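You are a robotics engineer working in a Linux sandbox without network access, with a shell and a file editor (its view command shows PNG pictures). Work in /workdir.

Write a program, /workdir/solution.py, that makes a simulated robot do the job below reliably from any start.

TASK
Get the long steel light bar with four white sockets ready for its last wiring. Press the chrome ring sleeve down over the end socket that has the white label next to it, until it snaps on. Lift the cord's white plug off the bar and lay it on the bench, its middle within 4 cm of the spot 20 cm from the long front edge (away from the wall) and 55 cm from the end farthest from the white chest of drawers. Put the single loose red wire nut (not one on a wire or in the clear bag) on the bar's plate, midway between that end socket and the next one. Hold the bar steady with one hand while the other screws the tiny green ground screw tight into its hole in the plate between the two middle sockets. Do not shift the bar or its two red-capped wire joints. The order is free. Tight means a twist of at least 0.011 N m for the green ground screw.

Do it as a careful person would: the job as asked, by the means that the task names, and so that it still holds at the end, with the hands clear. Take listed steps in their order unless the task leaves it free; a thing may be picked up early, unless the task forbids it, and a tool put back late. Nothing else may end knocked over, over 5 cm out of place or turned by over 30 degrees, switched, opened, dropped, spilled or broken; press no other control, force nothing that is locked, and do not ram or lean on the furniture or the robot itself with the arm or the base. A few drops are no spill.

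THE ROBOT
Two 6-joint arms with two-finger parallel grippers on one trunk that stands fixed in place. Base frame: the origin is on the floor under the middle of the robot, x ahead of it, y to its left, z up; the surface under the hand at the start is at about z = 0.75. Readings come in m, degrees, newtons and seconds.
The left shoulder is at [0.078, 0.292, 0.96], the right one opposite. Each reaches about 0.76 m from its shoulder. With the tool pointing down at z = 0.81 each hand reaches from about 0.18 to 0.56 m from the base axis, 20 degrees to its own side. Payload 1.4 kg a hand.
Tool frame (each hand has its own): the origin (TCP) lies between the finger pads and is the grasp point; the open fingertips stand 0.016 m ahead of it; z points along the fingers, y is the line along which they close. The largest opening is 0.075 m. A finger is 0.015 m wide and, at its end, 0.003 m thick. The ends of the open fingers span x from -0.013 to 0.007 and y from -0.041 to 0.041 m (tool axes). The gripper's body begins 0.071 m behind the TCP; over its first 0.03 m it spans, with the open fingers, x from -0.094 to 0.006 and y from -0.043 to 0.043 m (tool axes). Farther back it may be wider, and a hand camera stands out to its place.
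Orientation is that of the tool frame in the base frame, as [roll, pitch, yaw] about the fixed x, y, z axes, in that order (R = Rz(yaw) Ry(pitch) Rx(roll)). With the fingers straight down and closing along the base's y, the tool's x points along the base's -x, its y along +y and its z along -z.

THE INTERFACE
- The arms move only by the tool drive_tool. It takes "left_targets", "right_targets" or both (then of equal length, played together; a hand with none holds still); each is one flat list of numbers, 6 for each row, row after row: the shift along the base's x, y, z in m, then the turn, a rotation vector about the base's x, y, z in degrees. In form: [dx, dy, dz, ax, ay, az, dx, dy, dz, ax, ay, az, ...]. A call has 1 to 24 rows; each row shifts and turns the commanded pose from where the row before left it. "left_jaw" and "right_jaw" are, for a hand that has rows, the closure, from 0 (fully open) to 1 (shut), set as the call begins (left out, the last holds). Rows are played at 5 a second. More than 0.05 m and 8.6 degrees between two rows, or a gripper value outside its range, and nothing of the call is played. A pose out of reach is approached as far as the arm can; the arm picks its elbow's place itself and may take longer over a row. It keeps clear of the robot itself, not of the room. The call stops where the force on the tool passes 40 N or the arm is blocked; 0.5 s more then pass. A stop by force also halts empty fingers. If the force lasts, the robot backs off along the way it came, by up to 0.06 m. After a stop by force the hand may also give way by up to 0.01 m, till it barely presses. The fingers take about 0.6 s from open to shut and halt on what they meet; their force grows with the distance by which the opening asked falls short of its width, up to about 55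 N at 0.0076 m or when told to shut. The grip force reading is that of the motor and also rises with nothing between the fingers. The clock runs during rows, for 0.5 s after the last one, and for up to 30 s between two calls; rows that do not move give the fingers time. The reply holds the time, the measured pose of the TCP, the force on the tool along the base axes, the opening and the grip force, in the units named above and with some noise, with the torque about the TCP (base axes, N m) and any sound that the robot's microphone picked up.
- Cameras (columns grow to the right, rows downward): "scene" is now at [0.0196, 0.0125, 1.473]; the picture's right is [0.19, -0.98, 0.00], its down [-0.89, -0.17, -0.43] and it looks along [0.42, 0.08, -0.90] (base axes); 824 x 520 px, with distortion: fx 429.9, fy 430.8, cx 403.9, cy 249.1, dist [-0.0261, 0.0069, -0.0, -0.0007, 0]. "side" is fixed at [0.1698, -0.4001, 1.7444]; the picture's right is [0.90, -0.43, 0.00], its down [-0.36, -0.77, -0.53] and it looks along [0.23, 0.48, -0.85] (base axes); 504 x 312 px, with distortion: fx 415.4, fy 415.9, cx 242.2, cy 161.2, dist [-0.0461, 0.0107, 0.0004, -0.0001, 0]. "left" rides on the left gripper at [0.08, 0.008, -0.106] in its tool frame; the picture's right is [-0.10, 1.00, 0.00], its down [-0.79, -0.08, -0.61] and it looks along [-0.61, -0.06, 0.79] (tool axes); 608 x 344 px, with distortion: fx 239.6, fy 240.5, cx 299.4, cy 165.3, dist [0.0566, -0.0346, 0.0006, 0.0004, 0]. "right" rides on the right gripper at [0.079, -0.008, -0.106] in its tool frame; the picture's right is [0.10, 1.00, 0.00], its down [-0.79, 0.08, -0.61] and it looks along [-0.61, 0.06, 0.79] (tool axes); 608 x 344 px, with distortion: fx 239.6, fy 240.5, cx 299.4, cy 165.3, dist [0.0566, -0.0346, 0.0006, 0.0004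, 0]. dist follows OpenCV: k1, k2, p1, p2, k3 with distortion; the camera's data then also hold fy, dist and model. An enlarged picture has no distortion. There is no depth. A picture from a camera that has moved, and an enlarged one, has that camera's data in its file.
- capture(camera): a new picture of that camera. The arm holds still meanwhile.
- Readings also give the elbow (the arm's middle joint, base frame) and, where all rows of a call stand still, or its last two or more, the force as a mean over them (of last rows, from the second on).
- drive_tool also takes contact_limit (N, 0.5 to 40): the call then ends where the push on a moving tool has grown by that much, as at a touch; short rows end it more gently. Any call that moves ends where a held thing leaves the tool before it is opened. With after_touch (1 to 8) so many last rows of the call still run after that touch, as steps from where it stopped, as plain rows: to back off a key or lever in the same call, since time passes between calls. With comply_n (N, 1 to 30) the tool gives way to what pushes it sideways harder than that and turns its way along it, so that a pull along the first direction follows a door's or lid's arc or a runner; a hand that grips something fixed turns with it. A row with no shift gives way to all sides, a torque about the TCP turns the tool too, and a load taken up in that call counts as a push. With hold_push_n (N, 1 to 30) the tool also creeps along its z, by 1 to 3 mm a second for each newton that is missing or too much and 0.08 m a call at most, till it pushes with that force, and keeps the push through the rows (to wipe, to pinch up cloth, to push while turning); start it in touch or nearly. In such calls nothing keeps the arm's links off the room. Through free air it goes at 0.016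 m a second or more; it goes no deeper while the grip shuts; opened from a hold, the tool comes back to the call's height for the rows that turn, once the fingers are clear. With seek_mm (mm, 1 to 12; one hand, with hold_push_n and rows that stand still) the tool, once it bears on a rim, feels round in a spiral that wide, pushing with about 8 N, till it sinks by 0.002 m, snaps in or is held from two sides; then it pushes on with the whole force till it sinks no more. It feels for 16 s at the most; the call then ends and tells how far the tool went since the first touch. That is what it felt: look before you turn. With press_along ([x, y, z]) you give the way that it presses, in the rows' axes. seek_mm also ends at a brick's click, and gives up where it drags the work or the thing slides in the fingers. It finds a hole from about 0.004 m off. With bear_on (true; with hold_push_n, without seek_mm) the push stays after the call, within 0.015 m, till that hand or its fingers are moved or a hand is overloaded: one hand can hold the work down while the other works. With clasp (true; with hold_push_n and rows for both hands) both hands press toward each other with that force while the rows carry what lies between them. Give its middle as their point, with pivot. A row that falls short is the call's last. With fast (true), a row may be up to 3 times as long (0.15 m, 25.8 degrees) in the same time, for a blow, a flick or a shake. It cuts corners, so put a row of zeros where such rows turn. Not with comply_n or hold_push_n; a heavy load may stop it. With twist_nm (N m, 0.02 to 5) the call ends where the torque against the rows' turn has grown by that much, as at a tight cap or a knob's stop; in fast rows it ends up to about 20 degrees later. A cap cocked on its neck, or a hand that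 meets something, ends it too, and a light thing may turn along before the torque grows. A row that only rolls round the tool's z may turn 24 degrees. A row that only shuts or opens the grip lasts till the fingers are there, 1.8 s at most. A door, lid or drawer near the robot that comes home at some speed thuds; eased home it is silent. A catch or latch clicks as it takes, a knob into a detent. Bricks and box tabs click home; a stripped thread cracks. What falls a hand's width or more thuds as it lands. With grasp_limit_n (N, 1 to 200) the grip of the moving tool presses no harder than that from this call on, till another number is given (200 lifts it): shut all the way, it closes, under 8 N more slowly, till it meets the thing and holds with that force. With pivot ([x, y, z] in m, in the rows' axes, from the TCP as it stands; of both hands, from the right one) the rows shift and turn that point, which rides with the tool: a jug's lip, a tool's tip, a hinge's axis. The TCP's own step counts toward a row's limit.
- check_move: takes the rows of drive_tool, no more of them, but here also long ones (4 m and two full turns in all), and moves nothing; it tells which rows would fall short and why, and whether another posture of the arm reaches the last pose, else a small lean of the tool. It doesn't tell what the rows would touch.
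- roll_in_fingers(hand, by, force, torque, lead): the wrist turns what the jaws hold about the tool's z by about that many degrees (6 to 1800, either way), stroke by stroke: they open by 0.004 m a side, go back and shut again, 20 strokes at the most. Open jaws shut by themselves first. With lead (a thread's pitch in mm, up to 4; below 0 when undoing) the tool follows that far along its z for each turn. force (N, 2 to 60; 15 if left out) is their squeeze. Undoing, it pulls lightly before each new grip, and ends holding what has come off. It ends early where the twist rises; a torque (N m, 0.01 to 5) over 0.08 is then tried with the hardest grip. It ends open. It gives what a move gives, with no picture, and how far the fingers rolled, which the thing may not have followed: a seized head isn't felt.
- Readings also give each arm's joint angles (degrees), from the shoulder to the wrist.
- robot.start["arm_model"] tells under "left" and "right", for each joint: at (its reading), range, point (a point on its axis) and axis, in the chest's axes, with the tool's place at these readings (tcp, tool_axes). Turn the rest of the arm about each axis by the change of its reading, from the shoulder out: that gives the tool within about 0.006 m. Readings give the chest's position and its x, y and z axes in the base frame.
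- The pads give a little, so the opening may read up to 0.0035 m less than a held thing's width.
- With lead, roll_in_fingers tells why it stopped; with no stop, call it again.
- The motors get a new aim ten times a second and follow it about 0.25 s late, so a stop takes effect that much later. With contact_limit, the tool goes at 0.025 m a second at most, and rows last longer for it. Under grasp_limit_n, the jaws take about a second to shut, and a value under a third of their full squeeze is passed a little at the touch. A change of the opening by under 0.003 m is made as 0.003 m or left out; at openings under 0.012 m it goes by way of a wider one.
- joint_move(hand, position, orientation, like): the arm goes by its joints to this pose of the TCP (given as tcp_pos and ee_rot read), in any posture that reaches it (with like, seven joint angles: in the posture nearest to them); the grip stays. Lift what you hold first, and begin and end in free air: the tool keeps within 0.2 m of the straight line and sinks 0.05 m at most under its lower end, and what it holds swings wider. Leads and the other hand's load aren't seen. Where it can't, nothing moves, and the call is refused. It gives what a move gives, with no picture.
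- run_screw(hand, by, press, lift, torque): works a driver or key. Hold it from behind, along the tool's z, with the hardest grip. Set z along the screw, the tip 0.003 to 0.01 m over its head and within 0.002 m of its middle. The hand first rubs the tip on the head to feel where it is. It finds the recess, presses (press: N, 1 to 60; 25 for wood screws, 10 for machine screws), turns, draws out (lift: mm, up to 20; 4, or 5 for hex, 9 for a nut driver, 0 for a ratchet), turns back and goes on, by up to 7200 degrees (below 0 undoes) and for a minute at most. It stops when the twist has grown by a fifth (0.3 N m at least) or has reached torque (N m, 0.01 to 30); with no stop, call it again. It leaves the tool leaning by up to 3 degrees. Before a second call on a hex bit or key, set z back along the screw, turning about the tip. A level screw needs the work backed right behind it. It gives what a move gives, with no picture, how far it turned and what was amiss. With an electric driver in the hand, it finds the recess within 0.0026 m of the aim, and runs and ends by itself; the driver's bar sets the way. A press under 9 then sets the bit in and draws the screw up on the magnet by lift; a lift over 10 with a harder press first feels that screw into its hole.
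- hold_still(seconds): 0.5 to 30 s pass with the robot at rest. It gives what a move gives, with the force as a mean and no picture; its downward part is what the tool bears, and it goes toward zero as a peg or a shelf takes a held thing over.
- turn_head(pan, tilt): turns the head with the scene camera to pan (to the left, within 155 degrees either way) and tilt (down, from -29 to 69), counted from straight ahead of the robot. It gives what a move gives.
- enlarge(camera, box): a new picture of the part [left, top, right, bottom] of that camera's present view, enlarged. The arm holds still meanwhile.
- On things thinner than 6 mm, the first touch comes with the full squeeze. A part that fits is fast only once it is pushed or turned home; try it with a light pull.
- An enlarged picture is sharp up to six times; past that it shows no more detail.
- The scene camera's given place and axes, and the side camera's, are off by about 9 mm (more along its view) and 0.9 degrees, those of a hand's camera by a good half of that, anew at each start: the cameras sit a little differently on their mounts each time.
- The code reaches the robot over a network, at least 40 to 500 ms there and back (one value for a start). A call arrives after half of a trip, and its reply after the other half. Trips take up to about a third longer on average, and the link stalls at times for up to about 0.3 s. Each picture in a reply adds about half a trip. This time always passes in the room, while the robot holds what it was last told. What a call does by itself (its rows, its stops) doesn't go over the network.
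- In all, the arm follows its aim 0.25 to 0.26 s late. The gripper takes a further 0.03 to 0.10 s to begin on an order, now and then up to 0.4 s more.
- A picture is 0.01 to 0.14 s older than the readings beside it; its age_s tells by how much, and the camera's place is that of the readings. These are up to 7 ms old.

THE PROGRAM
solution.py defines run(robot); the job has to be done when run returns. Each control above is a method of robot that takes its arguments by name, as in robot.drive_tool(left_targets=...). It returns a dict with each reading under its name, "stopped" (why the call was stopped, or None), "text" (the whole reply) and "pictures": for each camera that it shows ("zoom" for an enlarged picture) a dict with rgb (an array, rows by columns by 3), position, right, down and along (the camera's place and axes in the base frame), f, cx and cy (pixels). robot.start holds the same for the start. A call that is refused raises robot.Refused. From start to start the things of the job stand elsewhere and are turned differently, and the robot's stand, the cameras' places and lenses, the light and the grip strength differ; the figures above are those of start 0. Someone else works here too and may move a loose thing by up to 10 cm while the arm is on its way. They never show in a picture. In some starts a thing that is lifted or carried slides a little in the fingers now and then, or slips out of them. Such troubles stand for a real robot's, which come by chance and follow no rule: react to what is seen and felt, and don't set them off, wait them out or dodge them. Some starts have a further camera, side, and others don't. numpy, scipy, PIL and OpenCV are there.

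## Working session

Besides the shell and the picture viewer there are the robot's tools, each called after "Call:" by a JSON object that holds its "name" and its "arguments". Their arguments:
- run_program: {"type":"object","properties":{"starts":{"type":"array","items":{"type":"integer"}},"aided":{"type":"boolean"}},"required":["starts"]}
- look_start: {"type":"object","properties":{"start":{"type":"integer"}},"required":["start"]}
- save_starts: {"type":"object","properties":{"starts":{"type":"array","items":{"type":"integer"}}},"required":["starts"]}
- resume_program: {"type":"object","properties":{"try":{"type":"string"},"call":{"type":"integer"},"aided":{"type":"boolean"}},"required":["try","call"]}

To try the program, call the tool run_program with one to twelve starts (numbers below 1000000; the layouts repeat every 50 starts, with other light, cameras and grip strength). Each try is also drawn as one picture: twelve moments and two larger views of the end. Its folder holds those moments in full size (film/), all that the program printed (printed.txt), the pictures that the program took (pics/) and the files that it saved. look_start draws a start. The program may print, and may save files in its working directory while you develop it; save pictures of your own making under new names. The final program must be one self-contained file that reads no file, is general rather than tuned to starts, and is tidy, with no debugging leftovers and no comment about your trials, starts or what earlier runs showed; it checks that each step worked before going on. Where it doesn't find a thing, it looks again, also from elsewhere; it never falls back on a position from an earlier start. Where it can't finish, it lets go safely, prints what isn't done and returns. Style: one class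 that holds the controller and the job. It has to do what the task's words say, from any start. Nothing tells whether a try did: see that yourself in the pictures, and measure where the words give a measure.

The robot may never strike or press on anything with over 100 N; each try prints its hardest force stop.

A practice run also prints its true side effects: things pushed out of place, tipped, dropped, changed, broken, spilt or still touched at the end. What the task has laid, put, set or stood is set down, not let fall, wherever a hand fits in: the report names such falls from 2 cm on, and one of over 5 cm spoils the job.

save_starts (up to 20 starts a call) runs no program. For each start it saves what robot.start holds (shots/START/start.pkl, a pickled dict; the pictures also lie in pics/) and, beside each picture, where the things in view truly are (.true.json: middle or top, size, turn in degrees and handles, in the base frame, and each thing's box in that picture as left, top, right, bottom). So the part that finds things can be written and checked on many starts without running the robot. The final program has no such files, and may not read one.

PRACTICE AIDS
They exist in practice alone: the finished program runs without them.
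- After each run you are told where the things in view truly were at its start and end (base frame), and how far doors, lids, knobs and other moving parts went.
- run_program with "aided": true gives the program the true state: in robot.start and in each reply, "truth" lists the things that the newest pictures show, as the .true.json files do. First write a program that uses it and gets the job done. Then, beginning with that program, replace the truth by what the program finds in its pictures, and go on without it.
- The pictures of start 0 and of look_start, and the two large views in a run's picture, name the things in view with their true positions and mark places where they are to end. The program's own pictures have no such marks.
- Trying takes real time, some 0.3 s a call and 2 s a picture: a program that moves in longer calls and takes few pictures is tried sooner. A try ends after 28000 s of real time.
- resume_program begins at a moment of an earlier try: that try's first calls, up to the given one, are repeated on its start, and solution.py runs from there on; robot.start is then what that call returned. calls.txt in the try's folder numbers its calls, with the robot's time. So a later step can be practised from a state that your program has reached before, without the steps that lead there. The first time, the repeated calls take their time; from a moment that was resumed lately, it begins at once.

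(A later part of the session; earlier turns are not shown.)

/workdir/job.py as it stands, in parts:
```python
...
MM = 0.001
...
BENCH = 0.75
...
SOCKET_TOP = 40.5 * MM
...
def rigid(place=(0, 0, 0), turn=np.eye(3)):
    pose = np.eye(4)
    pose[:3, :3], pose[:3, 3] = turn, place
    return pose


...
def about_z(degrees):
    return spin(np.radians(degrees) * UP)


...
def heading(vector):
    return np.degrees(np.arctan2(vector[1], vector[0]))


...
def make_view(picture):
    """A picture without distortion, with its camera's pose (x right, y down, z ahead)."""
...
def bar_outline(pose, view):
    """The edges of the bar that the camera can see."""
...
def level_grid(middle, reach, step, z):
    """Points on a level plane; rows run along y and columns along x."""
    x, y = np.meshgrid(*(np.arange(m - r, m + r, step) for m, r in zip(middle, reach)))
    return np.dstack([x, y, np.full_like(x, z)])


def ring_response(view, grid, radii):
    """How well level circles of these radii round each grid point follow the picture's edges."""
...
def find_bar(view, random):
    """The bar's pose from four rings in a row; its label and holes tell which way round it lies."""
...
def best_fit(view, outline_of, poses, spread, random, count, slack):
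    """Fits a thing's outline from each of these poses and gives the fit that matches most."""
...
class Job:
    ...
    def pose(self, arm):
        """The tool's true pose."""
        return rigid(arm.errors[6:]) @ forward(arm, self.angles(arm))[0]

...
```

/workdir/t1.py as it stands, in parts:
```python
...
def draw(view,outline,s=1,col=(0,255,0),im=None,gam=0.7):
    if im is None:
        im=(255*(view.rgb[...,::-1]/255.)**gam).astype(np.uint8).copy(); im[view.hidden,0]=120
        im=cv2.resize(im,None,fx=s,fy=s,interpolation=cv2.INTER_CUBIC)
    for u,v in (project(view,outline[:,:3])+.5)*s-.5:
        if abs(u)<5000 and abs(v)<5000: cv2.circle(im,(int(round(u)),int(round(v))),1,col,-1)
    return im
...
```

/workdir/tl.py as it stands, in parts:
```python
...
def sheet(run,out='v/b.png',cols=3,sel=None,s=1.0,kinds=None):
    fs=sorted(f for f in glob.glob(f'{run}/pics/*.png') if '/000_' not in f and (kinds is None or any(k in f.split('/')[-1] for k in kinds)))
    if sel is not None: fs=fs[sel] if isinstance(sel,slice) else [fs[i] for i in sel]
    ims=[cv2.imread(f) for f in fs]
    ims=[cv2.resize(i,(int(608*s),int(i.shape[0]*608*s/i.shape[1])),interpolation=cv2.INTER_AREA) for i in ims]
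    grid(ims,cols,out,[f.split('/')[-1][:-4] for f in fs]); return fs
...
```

```bash
cd /workdir; sed -n 1010,1481p job.py
```

```text
            for arm, pan in ((self.left, 50), (self.right, -50)):
                self.park(arm, aside)
                view = self.turn_head(pan, 54)
                best = best_fit(view, bar_outline, [self.bar], spread, self.random, 30000, 1)
                if best.matched > 120:
                    view.pose = self.bar @ np.linalg.inv(best.pose) @ view.pose
                    views.append(view)
            self.call("turn_head", **self.gaze)
            self.spot = find_spot(views)
            if self.spot is not None:
                return
        raise Failed("the bench's edges aren't to be seen")

    def find_nut(self, view, near, reach, _):
        """The pose of the loose wire nut, or None. Those on wires and in the bag lie in pairs."""
        favour = 0.04
        if reach < 0.05:
            favour = 0.2 if self.nut.pose[2, 2] > 0.7 else -0.2
        nuts = find_nuts(view, favour)

        def merit(nut):
            paired = any(0 < size(nut.pose[:3, 3] - other.pose[:3, 3]) < 0.035 for other in nuts)
            return nut.share + 0.2 * nut.upright - 0.3 * paired

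        free = [nut for nut in nuts if size(nut.pose[:3, 3] - near) < reach
                and size((nut.pose[:3, 3] - self.right.points[0])[:2]) < 0.66
                and all(size(nut.pose[:3, 3] - other) > 0.014 for other in self.other_nuts)]
        loose = max(free, key=merit, default=None)
        if loose is None or not self.other_nuts and merit(loose) < 0.8:
            return None
        self.other_nuts = self.other_nuts or [nut.pose[:3, 3] for nut in nuts if nut is not loose]
        return loose.pose

    def seek(self, thing):
        """Looks for a thing with the head and then, from several sides, with its hand."""
        arm, known = thing.arm, thing.pose is not None
        near = (thing.pose if known else self.bar)[:3, 3]
        self.park(arm)
        for zoom, reach in ((4, 0.14), (2.2, 0.4), (1.4, 0.55))[0 if known else 1:]:
            found = thing.find(self.head_view(near, zoom), near, reach, self.random)
            if found is not None:
                thing.pose = found
                return
        for aside in (0, -0.1, 0.1):
            bearing = self.bearing(arm, near) + 200 * aside
            tip = near + aside * level(bearing + 90) - 0.05 * level(bearing)
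            self.travel(arm, self.overhead(arm, tool_at(tip, self.bearing(arm, tip))), OPEN)
            found = thing.find(self.locate(arm), near, 0.25, self.random)
            if found is not None:
                thing.pose = found
                return
        raise Failed(f"the {thing.name} isn't to be seen")

    def close_in(self, thing, grasp, width, heights, least=0):
        """Brings the open fingers down to the last of these heights over their grasp, following the thing."""
        arm = thing.arm
        for _ in range(6):
            self.travel(arm, self.in_reach(arm, grasp(thing.pose), heights[0], least), width)
            for height in heights[1:]:
                self.locate(arm)
                place = thing.pose[:3, 3]
                seen = thing.find(self.look(arm, place, thing.zoom), place, 0.04, self.random)
                if seen is None:
                    self.seek(thing)
                    break
                thing.pose = seen
                if size((seen[:3, 3] - place)[:2]) > 0.012:
                    break
                goal = self.in_reach(arm, grasp(seen), height)
                if size(difference(goal, self.pose(arm))[:3]) > 0.03:
                    self.move(arm, rigid(4 * MM * UP) @ goal, step=0.01)
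                self.settle(arm, goal, 1.2 * MM, 1.5 * MM + 0.1 * height)
            else:
                return
        raise Failed(f"the hand can't get at the {thing.name}")

    def on_bar(self, point):
        return put(np.linalg.inv(self.bar), point)

    # ------------------------------------------------------------ the plug

    def draw_through(self, along):
        """Draws the plug by its cord along the plate, from this place to beyond the leads that arch over it."""
        arm, yaw = self.left, heading(self.bar[:3, 0])
        grip_at = -38 * MM if along > 0.05 else min(along - 0.145, -0.135)
        cord = put(self.bar, [grip_at, -0.033, PLATE])
        self.travel(arm, self.in_reach(arm, tool_at(cord, yaw), 0.06), 0.02)
        for height in (0.028, 0.012, 1.5 * MM):
            self.locate(arm)
            seen = find_cord(self.look(arm, cord, 2.5), self.bar, grip_at)
            if seen is None and height > 0.02:
                raise Slipped("the cord isn't to be seen on the plate")
            cord = cord if seen is None else seen
            self.settle(arm, self.in_reach(arm, tool_at(cord, yaw), height), 1.3 * MM, 1.5 * MM + 0.1 * height)
        self.grip(arm, 20, 2.5 * MM, 9 * MM)
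        end = grip_at - (along - PAST_THE_LEADS) - 5 * MM
        for x, z in ((grip_at - 4 * MM, 0.015), (grip_at - 0.025, 0.016), (end, 0.016), (end, 0.005)):
            if x >= end:
                goal = self.in_reach(arm, tool_at(put(self.bar, [x, -0.038, z]), yaw))
                if self.move(arm, goal, step=0.006)["stopped"]:
                    raise Failed("the plug is caught")
        self.release(arm, 0.02)

    def carry_plug(self):
        """Lifts the plug, carries it low over the cord and lays it on its spot."""
        arm = self.left

        def grasp(plug):
            yaw = heading(plug[:3, 0])
            yaw += 180 * (abs(wrap(yaw - self.bearing(arm, plug[:3, 3]))) > 105)
            away = self.on_bar(plug[:3, 3])[1] > -0.06
            return tool_at(plug[:3, 3] - 3.5 * MM * UP, yaw, 5 * away, yaw + 90)

        self.close_in(self.plug, grasp, 0.032, (0.06, 0.02, 0))
        self.grip(arm, 25, 0.017, 0.028)
        start, middle = self.pose(arm), self.plug.pose[:3, 3]
        turn = np.radians(wrap(self.bearing(arm, self.spot) - 80 - yaw_of(start)))
        way = self.spot + PLUG_MIDDLE * UP - middle
        for share, height in ((0, 0.032), (0.1, 0.032), (0.5, 0.032), (1, 0.025), (1, 0.004)):
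            goal = motion(np.r_[share * way, 0, 0, share * turn], middle) @ start
            self.move(arm, self.in_reach(arm, goal, height), step=0.008)
        self.locate(arm)
        self.lower(arm, TIP * UP, tip_of(goal) - MM * UP, 2 * MM, 5 * MM)
        self.release(arm, 0.042)
        self.plug.pose = rigid(self.spot + PLUG_MIDDLE * UP)

    def lay_plug(self):
        """One round of work on the plug; tells whether it was found lying on its spot."""
        if self.spot is None:
            self.find_the_spot()
        self.ready(self.left)
        self.seek(self.plug)
        middle = self.plug.pose[:3, 3]
        if size((middle - self.spot)[:2]) < 0.022:
            return True
        along, across, _ = self.on_bar(middle)
        if along > PAST_THE_LEADS + 0.014 and abs(across) < 0.06:
            self.draw_through(along)
            self.plug.pose = self.bar @ rigid([PAST_THE_LEADS, -0.02, PLUG_MIDDLE], about_z(45))
        else:
            self.carry_plug()
        return False

    # ------------------------------------------------------------ the ground screw

    def hold_bar(self):
        """Takes the bar's front flange in the right hand."""
        arm = self.right
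        grasp = tool_at(put(self.bar, FLANGE), heading(self.bar[:3, 0]))
        self.travel(arm, self.in_reach(arm, grasp, 0.07), 0.016)
        self.locate(arm)
        self.move(arm, self.in_reach(arm, grasp, 0.024), step=0.01)
        for height in (0.011, 0.003):
            self.locate(arm)
            self.settle(arm, self.in_reach(arm, grasp, height), MM, 1.5 * MM)
        self.grip(arm, 25, 0.5 * MM, 5 * MM)

    def measure_screw(self, guess, normal=None):
        """The screw's top near a guessed pose, or None; with a normal, on that plane through the guess."""
        view = self.look(self.left, guess[:3, 3], 8)
        top, eye = fit_screw(view, guess, self.random), view.pose[:3, 3]
        if top is None or normal is None:
            return top
        return eye + (top - eye) * ((guess[:3, 3] - eye) @ normal) / ((top - eye) @ normal)

    def pinch_pose(self, place, yaw, point=PINCH):
        """The left hand's pose for the screw, with a point that rides with it at this place."""
        pose = self.in_reach(self.left, tool_at(place, yaw, SCREW_LEAN))
        return rigid(place - put(pose, point)) @ pose

    def measure_head(self, normal=None):
        """Looks at the screw as it stands between the open fingers; gives the place for the pinch."""
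        top = self.measure_screw(self.screw.pose, normal)
        if top is None:
            raise Slipped("the screw isn't standing between the fingers")
        self.screw.pose = rigid(top)
        return top - SCREW_GRIP * UP

    def screw_in_hand(self, held, normal):
        """The pose of the screw's top in the tool's frame, given that it has moved on a plane if at all."""
        pose = self.pose(self.left)
        top = self.measure_screw(pose @ held, normal)
        return held if top is None else rigid(put(np.linalg.inv(pose), top) * [1, 0, 1], held[:3, :3])

    def pick_screw(self):
        """Takes the standing screw so that its tip juts out; gives the pose of its top in the tool's frame."""
        arm = self.left

        def grasp(screw):
            return self.pinch_pose(screw[:3, 3] - SCREW_GRIP * UP, self.bearing(arm, screw[:3, 3]))

        self.close_in(self.screw, grasp, 0.016, (0.04, 0.02, 0.009))
        self.lower(arm, PINCH, self.measure_head() - MM * UP, 1.5 * MM, 1.5 * MM)
        floor = put(self.touch_down(arm), PINCH)[2]
        self.screw.pose[2, 3] = floor + SCREW_HEIGHT
        for _ in range(10):
            target = self.measure_head(UP)
            miss = put(self.pose(arm), PINCH) - target
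            if -0.9 * MM < miss[2] < 0.6 * MM and size(miss[:2]) < 1.6 * MM:
                self.grip(arm, 30, 5 * MM, 9.5 * MM)
                if put(self.pose(arm), PINCH)[2] > floor + 0.4 * MM:
                    return self.screw_in_hand(np.linalg.inv(self.pose(arm)) @ self.screw.pose, UP)
                self.release(arm, 0.016)
                continue
            if miss[2] < 0.6 * MM or size(miss[:2]) > 1.2 * MM + 0.3 * miss[2]:
                self.rise(arm, 2 * MM - min(miss[2], MM))
            self.lower(arm, PINCH, target, 0.7 * MM, 0.7 * MM)
            self.nudge(arm, 2 * MM)
        raise Failed("the fingers don't come to rest at the screw's head")

    def turn_screw(self, point, yaw, **options):
        """Turns the left hand about the upright through a point that rides with it, to this yaw on the bar."""
        pose = self.pose(self.left)
        turn = wrap(yaw + heading(self.bar[:3, 0]) - yaw_of(pose))
        angles = np.radians(np.linspace(0, turn, int(abs(turn) / 5) + 2)[1:])
        goals = [motion(np.r_[0, 0, 0, 0, 0, angle], put(pose, point)) @ pose for angle in angles]
        return self.move(self.left, *goals, step=0.02, rest=2, **options)

    def thread_holds(self):
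        """Pulls the screw lightly and straight up: a thread that has caught keeps the hand down."""
        arm, start = self.left, self.tip(self.left)[2]
        pose, jacobian = forward(arm, self.angles(arm))
        one_newton = np.r_[UP, np.cross(pose[:3, :3] @ PINCH, UP)]
        give = jacobian @ (jacobian.T @ one_newton / JOINT_STIFFNESS)
        for _ in range(7):
            self.play(arm, [give / 6] * 6 + [STILL] * 2)
            if self.tip(arm)[2] > start + 3 * MM:
                return False
            if self.read(arm, "ft_force")[2] < -4.2:
                break
        self.play(arm, [-give / 3] * 10 + [STILL] * 2)
        return True

    def set_on_hole(self, point, offset):
        """Stands the screw's tip on the plate so that it covers the hole as the hand's camera sees it."""
        arm, hole = self.left, put(self.bar, GROUND_HOLE) + offset

        def sighted(height):
            """The point at this height over the plate that lies in line with the hole."""
            sight = put(self.pose(arm), arm.mount[:3, 3]) - hole
            return hole + height * sight / sight[2]

        for tries in range(5):
            if tries:
                self.rise(arm, 4 * MM)
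            for height in (3.5 * MM, 0.8 * MM):
                self.locate(arm)
                self.lower(arm, point, sighted(self.plate_error) + height * UP, 0.6 * MM, 0.5 * MM)
            self.touch_down(arm)
            self.locate(arm)
            place = put(self.pose(arm), point)
            self.plate_error = np.clip(place[2] - hole[2], -3 * MM, 3 * MM)
            if size((place - sighted(self.plate_error))[:2]) < 1.8 * MM:
                return

    def start_screw(self, held):
        """Brings the screw to its hole and turns it there till the thread catches."""
        arm, hole, yaw = self.left, put(self.bar, GROUND_HOLE), heading(self.bar[:3, 0]) + STROKE[0]
        point = put(held, -SCREW_HEIGHT * UP)
        self.withdraw(arm, 0.034)
        self.swing(arm, self.pinch_pose(put(self.bar, [GROUND_HOLE[0], 0.06, 0.032]), yaw - 25, point))
        self.withdraw(arm, 0.036)
        self.swing(arm, self.pinch_pose(hole + 0.028 * UP, yaw, point))
        self.screw.pose = rigid(hole + 5 * MM * UP)
        self.locate(arm)
        self.move(arm, self.pinch_pose(hole + 0.016 * UP, yaw, point), step=0.006)
        for forth, aside in ((0, 0), (0, 0), (1.5, 0), (-1.5, 0), (0, 1.5), (0, -1.5)):
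            held = self.screw_in_hand(held, level(yaw))
            point = put(held, -SCREW_HEIGHT * UP)
            self.settle(arm, self.pinch_pose(hole + 0.009 * UP, yaw, point), 1.5 * MM, 2.5 * MM)
            self.set_on_hole(point, about_z(yaw) @ [forth, aside, 0] * MM)
            self.turn_screw(point, STROKE[1])
            if self.thread_holds():
                self.screw.pose = rigid(put(self.pose(arm), held[:3, 3]))
                return
            self.rise(arm, 5 * MM)
            self.turn_screw(point, STROKE[0])
        raise Failed("the screw's thread doesn't catch")

    def tighten_screw(self):
        """Turns the screw stroke by stroke, with a new grip each time, till it stops the hand twice."""
        arm, misses = self.left, 0
        for _ in range(30):
            self.nudge(arm, 5 * MM)
            self.release(arm, 0.016)
            self.nudge(arm, 9 * MM)
            self.turn_screw(PINCH, STROKE[0])
            target = self.measure_head()
            self.lower(arm, PINCH, target + 2 * MM * UP, 1.5 * MM, 0.8 * MM)
            self.nudge(arm, -3 * MM)
            try:
                self.grip(arm, 15, 5 * MM, 9.5 * MM)
                point = put(np.linalg.inv(self.pose(arm)), target) * [1, 0, 1]
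                if all(self.turn_screw(point, STROKE[1], twist_nm=0.04)["stopped"] for _ in range(2)):
                    self.release(arm, 0.016)
                    return
            except Slipped:
                misses += 1
                if misses == 4:
                    raise
        raise Failed("the screw doesn't come tight")

    def screw_in(self):
        """Starts the screw in its hole, unless it sits there already, and tightens it."""
        arm, hole = self.left, put(self.bar, GROUND_HOLE)
        self.seek(self.screw)
        held = self.pick_screw()
        if size(self.screw.pose[:3, 3] - hole) > 0.012 or not self.thread_holds():
            self.start_screw(held)
        self.tighten_screw()
        self.rise(arm, 4 * MM)
        top = self.measure_screw(self.screw.pose)
        self.withdraw(arm)
        return top is not None and size(top - hole) < 0.012

    def drive_screw(self):
        """Holds the bar with the right hand for as long as the left one works on the screw."""
        for arm in (self.left, self.right):
            self.ready(arm)
        self.hold_bar()
        trouble = self.attempt(self.screw_in, 3, self.left)
        if trouble:
            raise Failed(trouble)
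        self.let_go(self.right)
        return True

    # ------------------------------------------------------------ the sleeve

    def measure_sleeve(self, view, *guesses):
        """The sleeve's pose near one of these guesses, or None."""
        best = best_fit(view, sleeve_outline, guesses, np.diag([3, 3, 3, 60, 60, 0]) * MM, self.random, 6000, 1.5)
        return best.pose if best.matched > 50 and best.share > 0.45 else None

    def sleeve_on_socket(self):
        """Looks at the end socket from above; gives the pose of the sleeve if it sits round it, or None."""
        arm, seat = self.right, put(self.bar, SLEEVE_SEAT)
        above = self.in_reach(arm, tool_at(seat + 0.06 * UP, self.bearing(arm, seat), 10))
        if size(tip_of(above) - self.tip(arm)) > 0.02:
            self.travel(arm, above, OPEN)
        self.locate(arm)
        seen = self.measure_sleeve(self.look(arm, seat, 2), *(rigid(seat + height * UP) for height in (0, 0.008, 0.016)))
        return seen if seen is not None and size((seen[:3, 3] - seat)[:2]) < 9 * MM else None

    def sleeve_grasp(self, sleeve):
        """The right hand's pose round the sleeve, with a lean that also reaches over the socket."""
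        tip, above = sleeve[:3, 3] + 7 * MM * UP, put(self.bar, [SOCKETS[3], 0, SOCKET_TOP + 0.02])
        places = [(place, self.bearing(self.right, place)) for place in (tip, tip + 0.05 * UP, above)]
        return tool_at(tip, places[0][1], self.least_lean(self.right, places))

    def take_sleeve(self):
        """Shuts the fingers on the sleeve; gives its pose in the tool's frame."""
        self.grip(self.right, 35, 0.044, 0.053)
        return np.linalg.inv(self.pose(self.right)) @ self.sleeve.pose

    def fetch_sleeve(self):
        """Carries the sleeve from the bench to just over the socket; gives its pose in the tool's frame."""
        arm, top = self.right, put(self.bar, [SOCKETS[3], 0, SOCKET_TOP])
        self.seek(self.sleeve)
        self.close_in(self.sleeve, self.sleeve_grasp, OPEN, (0.06, 0.012, 0))
        held = self.take_sleeve()
        turn = about_z(self.bearing(arm, top) - yaw_of(self.pose(arm)))
        beside = top + 0.055 * level(heading(self.sleeve.pose[:3, 3] - top))

        def over(place, height):
            return self.in_reach(arm, rigid(place, turn) @ np.linalg.inv(held), height)

        self.move(arm, self.in_reach(arm, self.pose(arm), 0.025), over(beside, -0.005), step=0.008)
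        for place in (beside, top):
            self.locate(arm)
            guess = self.pose(arm) @ held
            seen = self.measure_sleeve(self.look(arm, guess[:3, 3], 2), guess)
            if seen is not None:
                held = np.linalg.inv(self.pose(arm)) @ seen
            self.settle(arm, over(place, 0.006), 4 * MM if place is beside else MM, 2 * MM)
            self.settle(arm, over(top, 0.006), 2 * MM, 3 * MM)
        self.locate(arm)
        return held

    def press_sleeve(self):
        """Presses the sleeve down over the socket by the label; tells whether it has snapped on."""
        arm, seat = self.right, put(self.bar, SLEEVE_SEAT)
        self.ready(arm)
        loose = None if self.sleeve.pose is None else self.sleeve_on_socket()
        if loose is None:
            held = self.fetch_sleeve()
        else:
            self.sleeve.pose = loose
            self.settle(arm, self.sleeve_grasp(loose), 1.5 * MM, 2 * MM)
            held = self.take_sleeve()
        snapped = False
        for _ in range(45):
            miss = put(self.pose(arm), held[:3, 3]) - seat
            steer = np.clip(-0.5 * miss[:2], -MM, MM) * (miss[2] > 6 * MM)
            reply = self.play(arm, [np.r_[steer, -2 * MM, 0, 0, 0] / 4] * 4 + [STILL])
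            snapped = "snap" in reply["text"]
            if snapped or reply["stopped"] or miss[2] < -6 * MM:
                break
        snapped |= "snap" in self.play(arm, [np.r_[-MM * UP, 0, 0, 0]] * 8 + [STILL])["text"]
        self.play(arm, [np.r_[2 * MM * UP, 0, 0, 0]] * 7 + [STILL])
        self.release(arm, OPEN)
        self.withdraw(arm, 0.08)
        seen = self.sleeve_on_socket()
        return snapped and seen is not None and size(seen[:3, 3] - seat) < 4 * MM

    # ------------------------------------------------------------ the wire nut

    def place_nut(self):
        """One round of work on the wire nut; tells whether it was found on its spot."""
        arm, spot = self.right, put(self.bar, NUT_SPOT)
        self.ready(arm)
        self.seek(self.nut)
        if size((self.nut.pose[:3, 3] - spot)[:2]) < 0.015:
            return True

        def grasp(nut):
            yaw, upright = self.bearing(arm, nut[:3, 3]), nut[2, 2] > 0.7
            tip = np.r_[nut[:2, 3], BENCH + (0.009 if upright else 0.003)]
            lean = self.least_lean(arm, [(tip, yaw), (spot + 0.03 * UP, self.bearing(arm, spot))])
            return tool_at(tip, yaw if upright else yaw + wrap(heading(nut[:3, 2]) - yaw, 180), lean)

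        self.close_in(self.nut, grasp, 0.034, (0.06, 0.022, 0))
        self.grip(arm, 15, 6 * MM, 16 * MM)
        start, foot = self.pose(arm), np.r_[self.nut.pose[:2, 3], BENCH]
        turn = np.radians(wrap(self.bearing(arm, spot) - yaw_of(start)))
        for share, height in ((0, 0.028), (0.1, 0.02), (1, 0.018)):
            goal = motion(np.r_[share * (spot - foot), 0, 0, share * turn], foot) @ start
            self.move(arm, self.in_reach(arm, goal, height), step=0.008)
        self.nut.pose = rigid(spot + NUT_HEIGHT / 2 * UP)
        self.locate(arm)
        self.settle(arm, self.in_reach(arm, goal, 0.006), 1.5 * MM, 2 * MM)
        self.lower(arm, TIP * UP, tip_of(goal) - 0.5 * MM * UP, MM, 2 * MM)
        self.release(arm, 0.034)
        return False

    # ------------------------------------------------------------ the job

    def ready(self, arm):
        """Makes sure that this hand's camera is calibrated and that the other hand is out of its way."""
        self.park(self.right if arm is self.left else self.left)
        if not arm.calibrated:
            self.calibrate(arm)

    def attempt(self, step, rounds, arm):
        """Repeats a hand's step till it finds its work done; gives the last trouble if it doesn't."""
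        trouble = "it doesn't end up where it belongs"
        for _ in range(rounds):
            try:
                if step():
                    return None
            except (Failed, self.robot.Refused) as error:
                trouble = str(error)
                self.let_go(arm)
        return trouble

    def run(self):
        for task, step, rounds, arm in (("The light bar isn't found", self.find_the_bar, 1, self.left),
                                        ("The plug isn't laid on its spot", self.lay_plug, 7, self.left),
                                        ("The ground screw isn't screwed tight", self.drive_screw, 2, self.right),
                                        ("The sleeve isn't snapped on", self.press_sleeve, 4, self.right),
                                        ("The wire nut isn't on the plate", self.place_nut, 5, self.right)):
            trouble = self.attempt(step, rounds, arm)
            if trouble:
                print(f"{task}: {trouble}.")
            if self.bar is None:
                print("Nothing of the job is done.")
                return
        for arm in (self.left, self.right):
            self.attempt(lambda: self.park(arm) or True, 1, arm)


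def run(robot):
    Job(robot).run()
```

```bash
cd /workdir; cat dev.py; cat tl.py; cat t13.py t15.py; cat ed.py
```

```text
import sys,pickle,time,os,glob,hashlib,traceback
sys.path.insert(0,'/workdir')
import job
from job import *
from t1 import draw
np.set_printoptions(precision=1,suppress=True,linewidth=200,legacy='1.25')
LAST={}; CUR=[None]
LOG=open('log.txt','a') if os.getcwd()!='/workdir' else sys.stdout
def log(*a): print(*a,file=LOG,flush=True)
def say(*a): print(*a); LOG is sys.stdout or log(*a)
_fit=job.fit
def fit2(*a,**k):
    r=_fit(*a,**k); LAST['fit']=r; return r
job.fit=fit2
_best=job.best_fit
def best2(view,outline_of,*a,**k):
    r=_best(view,outline_of,*a,**k); j=CUR[0]; LAST['best']=r
    if j is not None and j.bar is not None:
        j.snap(view,outline_of.__name__[:-8],outline_of(r.pose,view))
        log(f'  fit#{j.n}',outline_of.__name__[:-8],r.matched,round(r.share,2),j.B(r.pose[:3,3]),'yaw',round(wrap(heading(r.pose[:3,0])-heading(j.bar[:3,0]))),'tilt',round(np.degrees(np.arccos(min(1,r.pose[2,2])))))
    return r
job.best_fit=best2
_cord=job.find_cord
def cord2(view,bar,along):
    r=_cord(view,bar,along); j=CUR[0]
    if j: j.snap(view,'cord',pts=None if r is None else r+3*MM*UP); log(f'  cord#{j.n}',None if r is None else j.B(r))
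    return r
job.find_cord=cord2
_nuts=job.find_nuts
def nuts2(view,favour):
    r=_nuts(view,favour); j=CUR[0]
    if j: j.snap(view,'nuts',pts=[n.pose[:3,3] for n in r] or None); log(f'  nuts#{j.n}',[(j.B(n.pose[:3,3]).tolist(),int(n.upright),round(n.share,2)) for n in r[:4]])
    return r
job.find_nuts=nuts2
_screw=job.find_screw
def screw2(view,*a):
    r=_screw(view,*a); j=CUR[0]
    if j: j.snap(view,'speck',pts=None if r is None else r[:3,3]); log(f'  speck#{j.n}',None if r is None else j.B(r[:3,3]))
    return r
job.find_screw=screw2
_line=job.strongest_line
def line2(*a):
    r=_line(*a); log('  line',round(heading(r[0]),2),round(r[1],4),round(r[2],1)); return r
job.strongest_line=line2
TRACE='find_the_bar find_the_spot calibrate seek close_in draw_through carry_plug lay_plug hold_bar pick_screw start_screw tighten_screw drive_screw press_sleeve place_nut let_go thread_holds grip release lower settle turn_screw measure_screw rise withdraw set_on_hole nudge screw_in_hand touch_down screw_in fetch_sleeve sleeve_on_socket'.split()
BIG='lay_plug screw_in drive_screw press_sleeve place_nut'.split()
class Dev(Job):
    n=0; goal=None; PICS=True; plate_error=0.
    def B(s,p): return (s.on_bar(p)*1000).round(1)
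    def snap(s,view,tag,outline=None,pts=None):
        s.n+=1
        im=draw(view,np.zeros((0,7)) if outline is None else outline)
        if pts is not None:
            for u,v in project(view,np.atleast_2d(pts)):
                if abs(u)<5000 and abs(v)<5000: cv2.drawMarker(im,(int(round(u)),int(round(v))),(255,0,255),cv2.MARKER_CROSS,12,1)
        cv2.imwrite(f'd{s.n:03d}_{tag}.jpg',im)
        if tag!='loc' or not view.located: pickle.dump((view,s.bar),open(f'd{s.n:03d}_{tag}.pkl','wb'))
    def locate(s,arm,view=None):
        t=time.time(); v=super().locate(arm,view); r=LAST['fit']
        log(f'  locate#{s.n+1}',arm.name,'' if v.located else 'FAILED',r.matched,round(r.share,2),'tw',(r.twist[:3]*1000).round(1),np.degrees(r.twist[3:]).round(1),'tip',s.B(s.tip(arm)),round(time.time()-t,1))
        s.snap(v,'loc',bar_outline(s.bar,v)); return v
    def call(s,control,**k):
        r=super().call(control,**k); b=brief(r)
        if r.get('stopped') or 'heard' in r['text']: log('  !! call',s.calls,r.get('stopped'),'|',b)
        return r
    def state(s,arm): 
        P=s.pose(arm); return f"{arm.name[0].upper()} tip {s.B(s.tip(arm))} yaw {wrap(yaw_of(P)-heading(s.bar[:3,0])):.0f} lean {np.degrees(np.arccos(min(1,-P[2,2]))):.0f} w {1000*float(s.read(arm,'width')):.1f} Fz {s.read(arm,'ft_force')[2]}"
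    def __init__(s,robot):
        super().__init__(robot); s.calls=0; s.robot=Proxy(robot,s); CUR[0]=s; s.truth={}; s.note(robot.start)
    def note(s,r):
        for t in r.get('truth',[]) or []:
            if t['name'] in NAMES and 'centre' in t: s.truth[t['name']]=t
    def T(s,name):
        t=s.truth.get(name); b=s.truth.get('vanity light bar')
        if not t or not b: return None
        if not hasattr(s,'tb'): s.tb=rigid(np.r_[b['centre'][:2],.75]+[-.00025,.0005,0],about_z(-84.2))
        return (put(np.linalg.inv(s.tb),t['centre'])*1000).round().astype(int).tolist(),t.get('yaw'),t.get('tilt')
    def dump(s):
        os.makedirs('st',exist_ok=True)
        d={k:v for k,v in s.__dict__.items() if k not in('robot','goal','plug','screw','sleeve','nut')}
        d['poses']={k:getattr(s,k).pose for k in('plug','screw','sleeve','nut')}
        d['now']={k:v for k,v in s.now.items() if k not in('pictures','truth')}
        class P(pickle.Pickler):
            def persistent_id(self,o):
                if isinstance(o,np.ndarray) and o.size>100000:
                    if id(o) not in HEAVY:
                        f=f'/workdir/heavy/{hashlib.md5(o.tobytes()).hexdigest()}.npy'; HEAVY[id(o)]=(o,f)
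                        if not os.path.exists(f): np.save(f,o)
                    return HEAVY[id(o)][1]
        with open(f'st/{s.calls}.pkl','wb') as f: P(f).dump(d)
    @classmethod
    def load(c,robot,run,call,start=None):
        class U(pickle.Unpickler):
            def persistent_load(self,f): return np.load(f)
        s=c.__new__(c); d=U(open(glob.glob(f'/workdir/runs/{run:03d}_start{"*" if start is None else start}/st/{call}.pkl')[0],'rb')).load()
        poses=d.pop('poses'); s.__dict__.update(d); s.name_things()
        for k,p in poses.items(): getattr(s,k).pose=p
        s.robot=Proxy(robot,s); CUR[0]=s; return s
    def mark(s,tag): s.dump(); say('== MARK',tag,s.calls)
HEAVY={}
NAMES={'green ground screw':'screw','extension cord plug':'plug','spare wire nut':'nut','chrome socket sleeve':'sleeve','vanity light bar':'bar'}
def traced(name):
    def f(s,*a,**k):
        c=s.calls; t0=time.time(); arm=a[0] if a and hasattr(a[0],'lens') else (a[0].arm if a and hasattr(a[0],'arm') else s.left)
        if name not in('grip','release','lower','settle','turn_screw','measure_screw','rise','withdraw','nudge','screw_in_hand','touch_down'): log(f'> {name} @{c}',getattr(a[0],'name','') if a else '')
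        try: r=getattr(Job,name)(s,*a,**k)
        except Exception as e:
            (say if name in BIG else log)(f'< {name} @{c}-{s.calls} RAISED',repr(e)); raise
        extra=''
        if name in('lower','settle'): extra='miss '+str(((put(s.pose(arm),a[1])-a[2]) if name=='lower' else s.tip(arm)-tip_of(a[1]))*1000)
        if name in('turn_screw','thread_holds','pick_screw'): extra=str(s.T('green ground screw'))
        if name=='measure_screw' and r is not None:
            extra=f"top {s.B(r)} in tool {put(np.linalg.inv(s.pose(arm)),r)*1000} truth {s.T('green ground screw')}"
        if name=='touch_down': extra=f'touch tip {s.B(tip_of(r))}'
        if name=='set_on_hole': extra=f'plate_error {s.plate_error*1000:.1f} point {s.B(put(s.pose(arm),a[0]))}'
        if name in('pick_screw','screw_in_hand'): extra+=f' held {r[:3,3]*1000} pitch {np.degrees(np.arctan2(r[0,2],-r[2,2])):.0f}'
        if name in('seek','close_in'): extra=f"at {s.B(a[0].pose[:3,3])} truth {[s.T(n) for n,m in NAMES.items() if m in a[0].name]}"
        if name=='find_the_spot': extra=f'spot {s.B(s.spot)} (true {put(np.linalg.inv(TB),[.315,.19,.75])*1000})'
        shown=r['stopped'] if isinstance(r,dict) else ('' if isinstance(r,np.ndarray) else round(r*1000,1) if isinstance(r,float) else r)
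        if name in BIG: say(f'< {name} @{c}-{s.calls}',shown,f'{time.time()-t0:.0f}s')
        elif s.calls>c: log(f'< {name} @{c}-{s.calls}',shown,s.state(arm) if s.bar is not None else '',extra)
        return r
    return f
for n in TRACE: setattr(Dev,n,traced(n))
class Proxy:
    def __init__(s,r,j): s.r=r; s.j=j; s.start=r.start; s.Refused=getattr(r,'Refused',Exception)
    def __getattr__(s,n):
        def f(**k):
            s.j.dump(); out=getattr(s.r,n)(**k); s.j.calls+=1; s.j.note(out); return out
        return f
TB=rigid([0.50675,0.0695,0.75],about_z(-84.2))
def brief(r):
    keys=('time_s','left_','right_','chest','head')
    return ' | '.join(l for l in r['text'].split('\n') if not l.startswith(keys))[:400]
import cv2, numpy as np, json, pickle, glob
def crop(path, box=None, s=3, out='v/a.png', interp=cv2.INTER_CUBIC):
    im=cv2.imread(path)
    if box: im=im[box[1]:box[3],box[0]:box[2]]
    im=cv2.resize(im,None,fx=s,fy=s,interpolation=interp)
    if out: cv2.imwrite(out,im)
    return im
def grid(ims, cols, out, labels=None):
    h=max(i.shape[0] for i in ims); w=max(i.shape[1] for i in ims)
    rows=(len(ims)+cols-1)//cols
    g=np.zeros((rows*h,cols*w,3),np.uint8)
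    for k,i in enumerate(ims):
        r,c=divmod(k,cols)
        if i.ndim==2: i=cv2.cvtColor(i,cv2.COLOR_GRAY2BGR)
        g[r*h:r*h+i.shape[0],c*w:c*w+i.shape[1]]=i
        if labels: cv2.putText(g,str(labels[k]),(c*w+4,r*h+16),cv2.FONT_HERSHEY_SIMPLEX,0.55,(0,255,255),1,cv2.LINE_AA)
    cv2.imwrite(out,g)
def plot(series, out=None, W=600, H=330, title='', lines=True):
    im=np.full((H,W,3),255,np.uint8)
    X=np.concatenate([np.asarray(s[0],float) for s in series]); Y=np.concatenate([np.asarray(s[1],float) for s in series])
    x0,x1,y0,y1=X.min(),X.max()+1e-9,Y.min(),Y.max()+1e-9
    f=lambda x,y:(int(55+(x-x0)/(x1-x0)*(W-70)),int(H-25-(y-y0)/(y1-y0)*(H-50)))
    for t in np.linspace(0,1,5):
        y=y0+t*(y1-y0); x=x0+t*(x1-x0)
        cv2.line(im,f(x0,y),f(x1,y),(220,220,220)); cv2.putText(im,f'{y:.3g}',(2,f(x0,y)[1]),0,0.4,(0,0,0))
        cv2.line(im,f(x,y0),f(x,y1),(220,220,220)); cv2.putText(im,f'{x:.3g}',(f(x,y0)[0]-15,H-5),0,0.4,(0,0,0))
    cols=[(200,0,0),(0,0,220),(0,150,0),(0,140,255),(160,0,160),(100,100,100)]
    for k,(xs,ys) in enumerate(series):
        P=[f(x,y) for x,y in zip(xs,ys)]
        for i,p in enumerate(P):
            cv2.circle(im,p,2,cols[k%6],-1)
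            if i and lines: cv2.line(im,P[i-1],p,cols[k%6],1,cv2.LINE_AA)
    cv2.putText(im,title,(60,15),0,0.5,(0,0,0))
    if out: cv2.imwrite(out,im)
    return im
def sheet(run,out='v/b.png',cols=3,sel=None,s=1.0,kinds=None):
    fs=sorted(f for f in glob.glob(f'{run}/pics/*.png') if '/000_' not in f and (kinds is None or any(k in f.split('/')[-1] for k in kinds)))
    if sel is not None: fs=fs[sel] if isinstance(sel,slice) else [fs[i] for i in sel]
    ims=[cv2.imread(f) for f in fs]
    ims=[cv2.resize(i,(int(608*s),int(i.shape[0]*608*s/i.shape[1])),interpolation=cv2.INTER_AREA) for i in ims]
    grid(ims,cols,out,[f.split('/')[-1][:-4] for f in fs]); return fs
def dsheet(run,out='v/a.png',cols=3,sel=None,s=1.0,pat='d*.jpg'):
    fs=sorted(glob.glob(f'{run}/{pat}'))
    if sel is not None: fs=fs[sel] if isinstance(sel,slice) else [fs[i] for i in sel]
    ims=[cv2.imread(f) for f in fs]
    ims=[cv2.resize(i,(int(608*s),int(i.shape[0]*608*s/i.shape[1])),interpolation=cv2.INTER_AREA) for i in ims]
    grid(ims,cols,out,[f.split('/')[-1][:-4] for f in fs]); return fs
def last(k=1): return sorted(glob.glob('/workdir/runs/*'))[-k]
import sys
from dev import *
run,start,a,b=map(int,sys.argv[1:5]); side=sys.argv[5] if len(sys.argv)>5 else 'left'
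class R: start={}
for c in range(a,b+1):
    try: j=Dev.load(R,run,c,start)
    except Exception as e: continue
    arm=getattr(j,side)
    print(c,j.state(arm),'F',j.read(arm,'ft_force'),'T',j.read(arm,'wrist_torque').round(2).tolist(),'q',j.read(arm,'joint angles')[JOINTS],(j.now.get('stopped') or '')[:20])
import sys,re
from dev import *
run=int(sys.argv[1])
class U(pickle.Unpickler):
    def persistent_load(self,f): return None
def points(j,arm):
    q=j.angles(arm); pose=np.eye(4); P=[]
    for p,a,ang in zip(arm.points,arm.axes,q-arm.zero):
        P.append(put(pose,p)); pose=pose@motion(np.r_[0,0,0,ang*a],p)
    return np.array(P)+arm.errors[6:]
for start in map(int,sys.argv[2:]):
    d=f'runs/{run:03d}_start{start}'; n=max(int(os.path.basename(f)[:-4]) for f in glob.glob(d+'/st/*.pkl'))
    last=None; out=[]; near=[]; t0=None; sw=None
    for c in range(n+1):
        if not os.path.exists(f'{d}/st/{c}.pkl'): continue
        j=Job.__new__(Job); j.__dict__.update(U(open(f'{d}/st/{c}.pkl','rb')).load())
        t=j.truth.get('vanity light bar')
        if t is None or j.bar is None: continue
        cur=np.r_[np.array(t['centre'][:2])*1000,t['yaw']]
        if t0 is None: t0=cur
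        if last is None or (cur!=last).any(): out.append(f'{c}:{(cur-t0).round(1).tolist()}')
        last=cur
        P=points(j,j.left); shade=put(j.bar,[-.112,.140,.357])
        h=min(size((p-shade)[:2]) for p in P[3:]); k=3+np.argmin([size((p-shade)[:2]) for p in P[3:]])
        if h<.125: near.append((c,round(h*1000),round(P[k][2]*1000),int(k)))
    print(start,'bar',' '.join(out)); 
    near.sort(key=lambda e:size([e[1],max(0,1050-e[2])])); print('  lamp',near[:14])
def sub(old,new,f='job.py'):
    s=open(f).read(); assert s.count(old)==1,(s.count(old),old); open(f,'w').write(s.replace(old,new))
def between(a,b,new,f='job.py'):
    s=open(f).read(); assert s.count(a)==1,(s.count(a),a); i=s.index(a); j=s.index(b,i); open(f,'w').write(s[:i]+new+s[j:])
```

```bash
cd /workdir; ls runs/048_start14 runs/048_start14/pics; cat runs/048_start14/printed.txt; python -c "
from tl import *
print(sheet('runs/048_start14',out='v/a.png',cols=3))"
```

```text
runs/048_start14:
calls.txt
film
film.png
log.txt
pics
printed.txt
solution.py
st

runs/048_start14/pics:
000_left.json
000_left.png
000_right.json
000_right.png
000_scene.json
000_scene.png
000_side.json
000_side.png
005_scene.json
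005_scene.png
006_zoom.json
006_zoom.png
012_scene.json
012_scene.png
013_zoom.json
013_zoom.png
016_scene.json
016_scene.png
017_zoom.json
017_zoom.png
020_scene.json
020_scene.png
021_zoom.json
021_zoom.png
The light bar isn't found: the light bar isn't to be seen.
Nothing of the job is done.
robot time 42.2 calls 17
['runs/048_start14/pics/005_scene.png', 'runs/048_start14/pics/006_zoom.png', 'runs/048_start14/pics/012_scene.png', 'runs/048_start14/pics/013_zoom.png', 'runs/048_start14/pics/016_scene.png', 'runs/048_start14/pics/017_zoom.png', 'runs/048_start14/pics/020_scene.png', 'runs/048_start14/pics/021_zoom.png']
```

View /workdir/v/a.png

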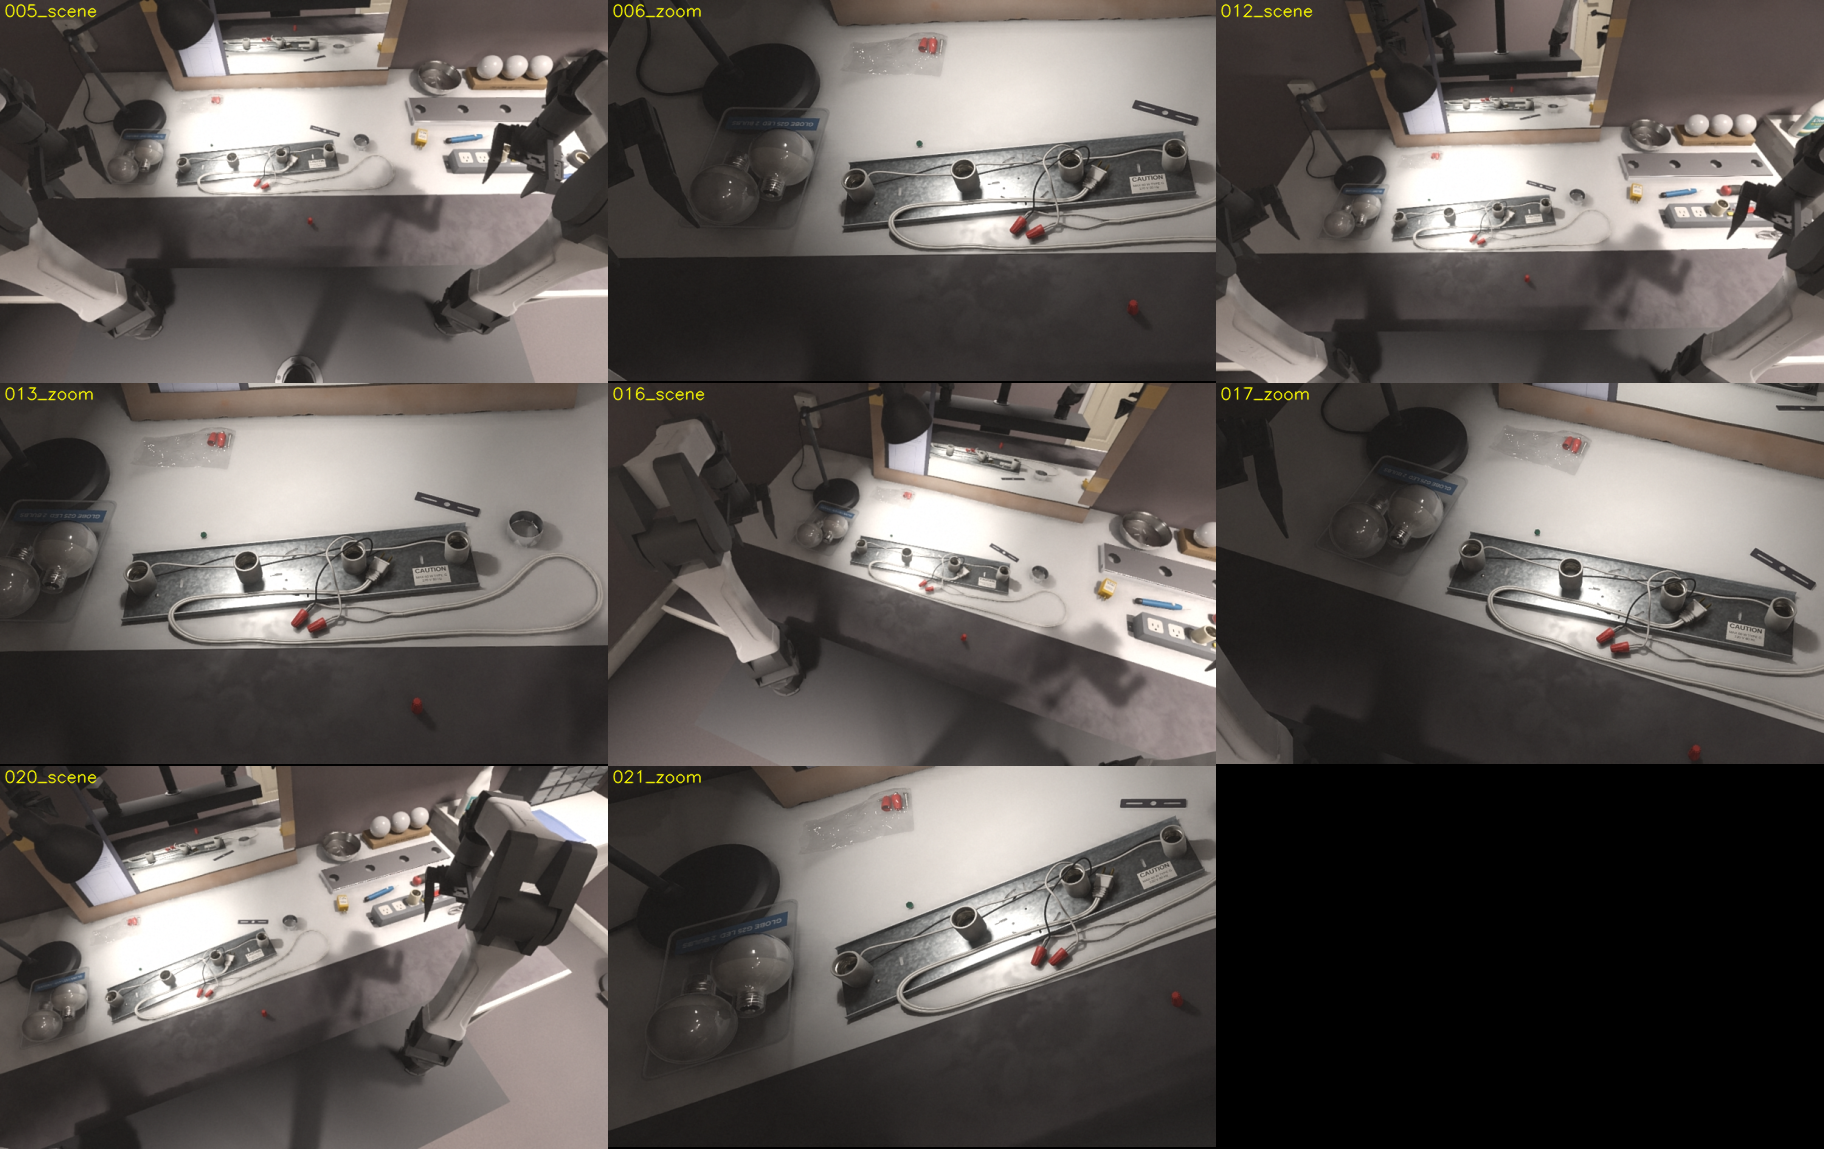

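```bash
cd /workdir; cat t1.py | head -60; cat runs/048_start14/pics/005_scene.json; ls runs/048_start1[5-9]/pics | head -30
```

```text
import pickle,time,json,sys
from job import *
import tl
def draw(view,outline,s=1,col=(0,255,0),im=None,gam=0.7):
    if im is None:
        im=(255*(view.rgb[...,::-1]/255.)**gam).astype(np.uint8).copy(); im[view.hidden,0]=120
        im=cv2.resize(im,None,fx=s,fy=s,interpolation=cv2.INTER_CUBIC)
    for u,v in (project(view,outline[:,:3])+.5)*s-.5:
        if abs(u)<5000 and abs(v)<5000: cv2.circle(im,(int(round(u)),int(round(v))),1,col,-1)
    return im
if __name__=='__main__':
  for s in range(0,50,3):
    st=pickle.load(open(f'shots/{s}/start.pkl','rb')); v=make_view(st['pictures']['scene']); t=time.time()
    b=find_bar(v,np.random.default_rng(0))
    print(s,b.pose[:3,3].round(3),round(heading(b.pose[:3,0]),1),b.matched,round(b.share,2),round(time.time()-t,1))
{"position": [0.0243, 0.0001, 1.476], "right": [0.0013, -1.0, 0.0], "down": [-0.8828, -0.0011, -0.4698], "along": [0.4698, 0.0006, -0.8828], "f": 393.7, "cx": 403.9, "cy": 249.1, "fy": 394.6, "dist": [-0.0261, 0.0069, -0.0, -0.0007, 0], "model": "radial", "age_s": 0.022}runs/048_start15/pics:
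000_left.json
000_left.png
000_right.json
000_right.png
000_scene.json
000_scene.png
000_side.json
000_side.png
005_scene.json
005_scene.png
006_zoom.json
006_zoom.png
009_scene.json
009_scene.png
011_scene.json
011_scene.png
015_zoom.json
015_zoom.png
016_left.json
016_left.png
019_zoom.json
019_zoom.png
023_left.json
023_left.png
024_zoom.json
024_zoom.png
029_left.json
029_left.png
030_zoom.json
```

```bash
cd /workdir; cat > t24.py <<'E'
import sys,glob,json,time
from job import *
from t1 import draw
import tl
def load(f):
    p=json.load(open(f[:-4]+'.json')); p['rgb']=cv2.imread(f)[...,::-1].copy()
    if 'dist' in p: p['dist']=np.array(p['dist'],float)
    return make_view(p)
if __name__=='__main__':
  rnd=np.random.default_rng(0); ims=[]
  for a,b in (('005','006'),('012','013'),('016','017'),('020','021')):
    v=load(f'runs/048_start14/pics/{a}_scene.png'); z=load(f'runs/048_start14/pics/{b}_zoom.png'); z.pose=v.pose
    r=find_bar(v,rnd); print(a,r.pose[:3,3].round(3),round(heading(r.pose[:3,0]),1),r.matched,round(r.share,2))
    poses=[r.pose@rigid(turn=about_z(w)) for w in (0,180)]
    best=best_fit(z,bar_outline,poses,np.diag([2,2,5,15,15,8])*MM,rnd,6000,1)
    print('  ',best.pose[:3,3].round(3),round(heading(best.pose[:3,0]),1),best.matched,round(best.share,2))
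    ims.append(draw(z,bar_outline(best.pose,z)))
    grid=level_grid((0.5,0),(0.4,0.7),2*MM,BENCH+SOCKET_TOP)
    rings=np.clip(ring_response(v,grid,[16*MM]),0,0.5)
    ims.append(cv2.resize(np.rot90((rings*510).astype(np.uint8),1)[:, ::-1].copy(),(824,470)))
  tl.grid(ims,2,'v/a.png')
E
python t24.py
```

```text
005 [0.47  0.263 0.74 ] -82.7 236 0.39
   [0.476 0.265 0.732] 97.7 211 0.35
012 [0.482 0.113 0.755] -86.2 223 0.37
   [0.486 0.114 0.749] -86.1 257 0.43
016 [0.476 0.263 0.738] 98.0 196 0.33
   [0.481 0.265 0.729] -82.0 250 0.42
020 [0.472 0.263 0.741] -82.1 218 0.36
   [0.478 0.266 0.732] 98.0 230 0.38
```

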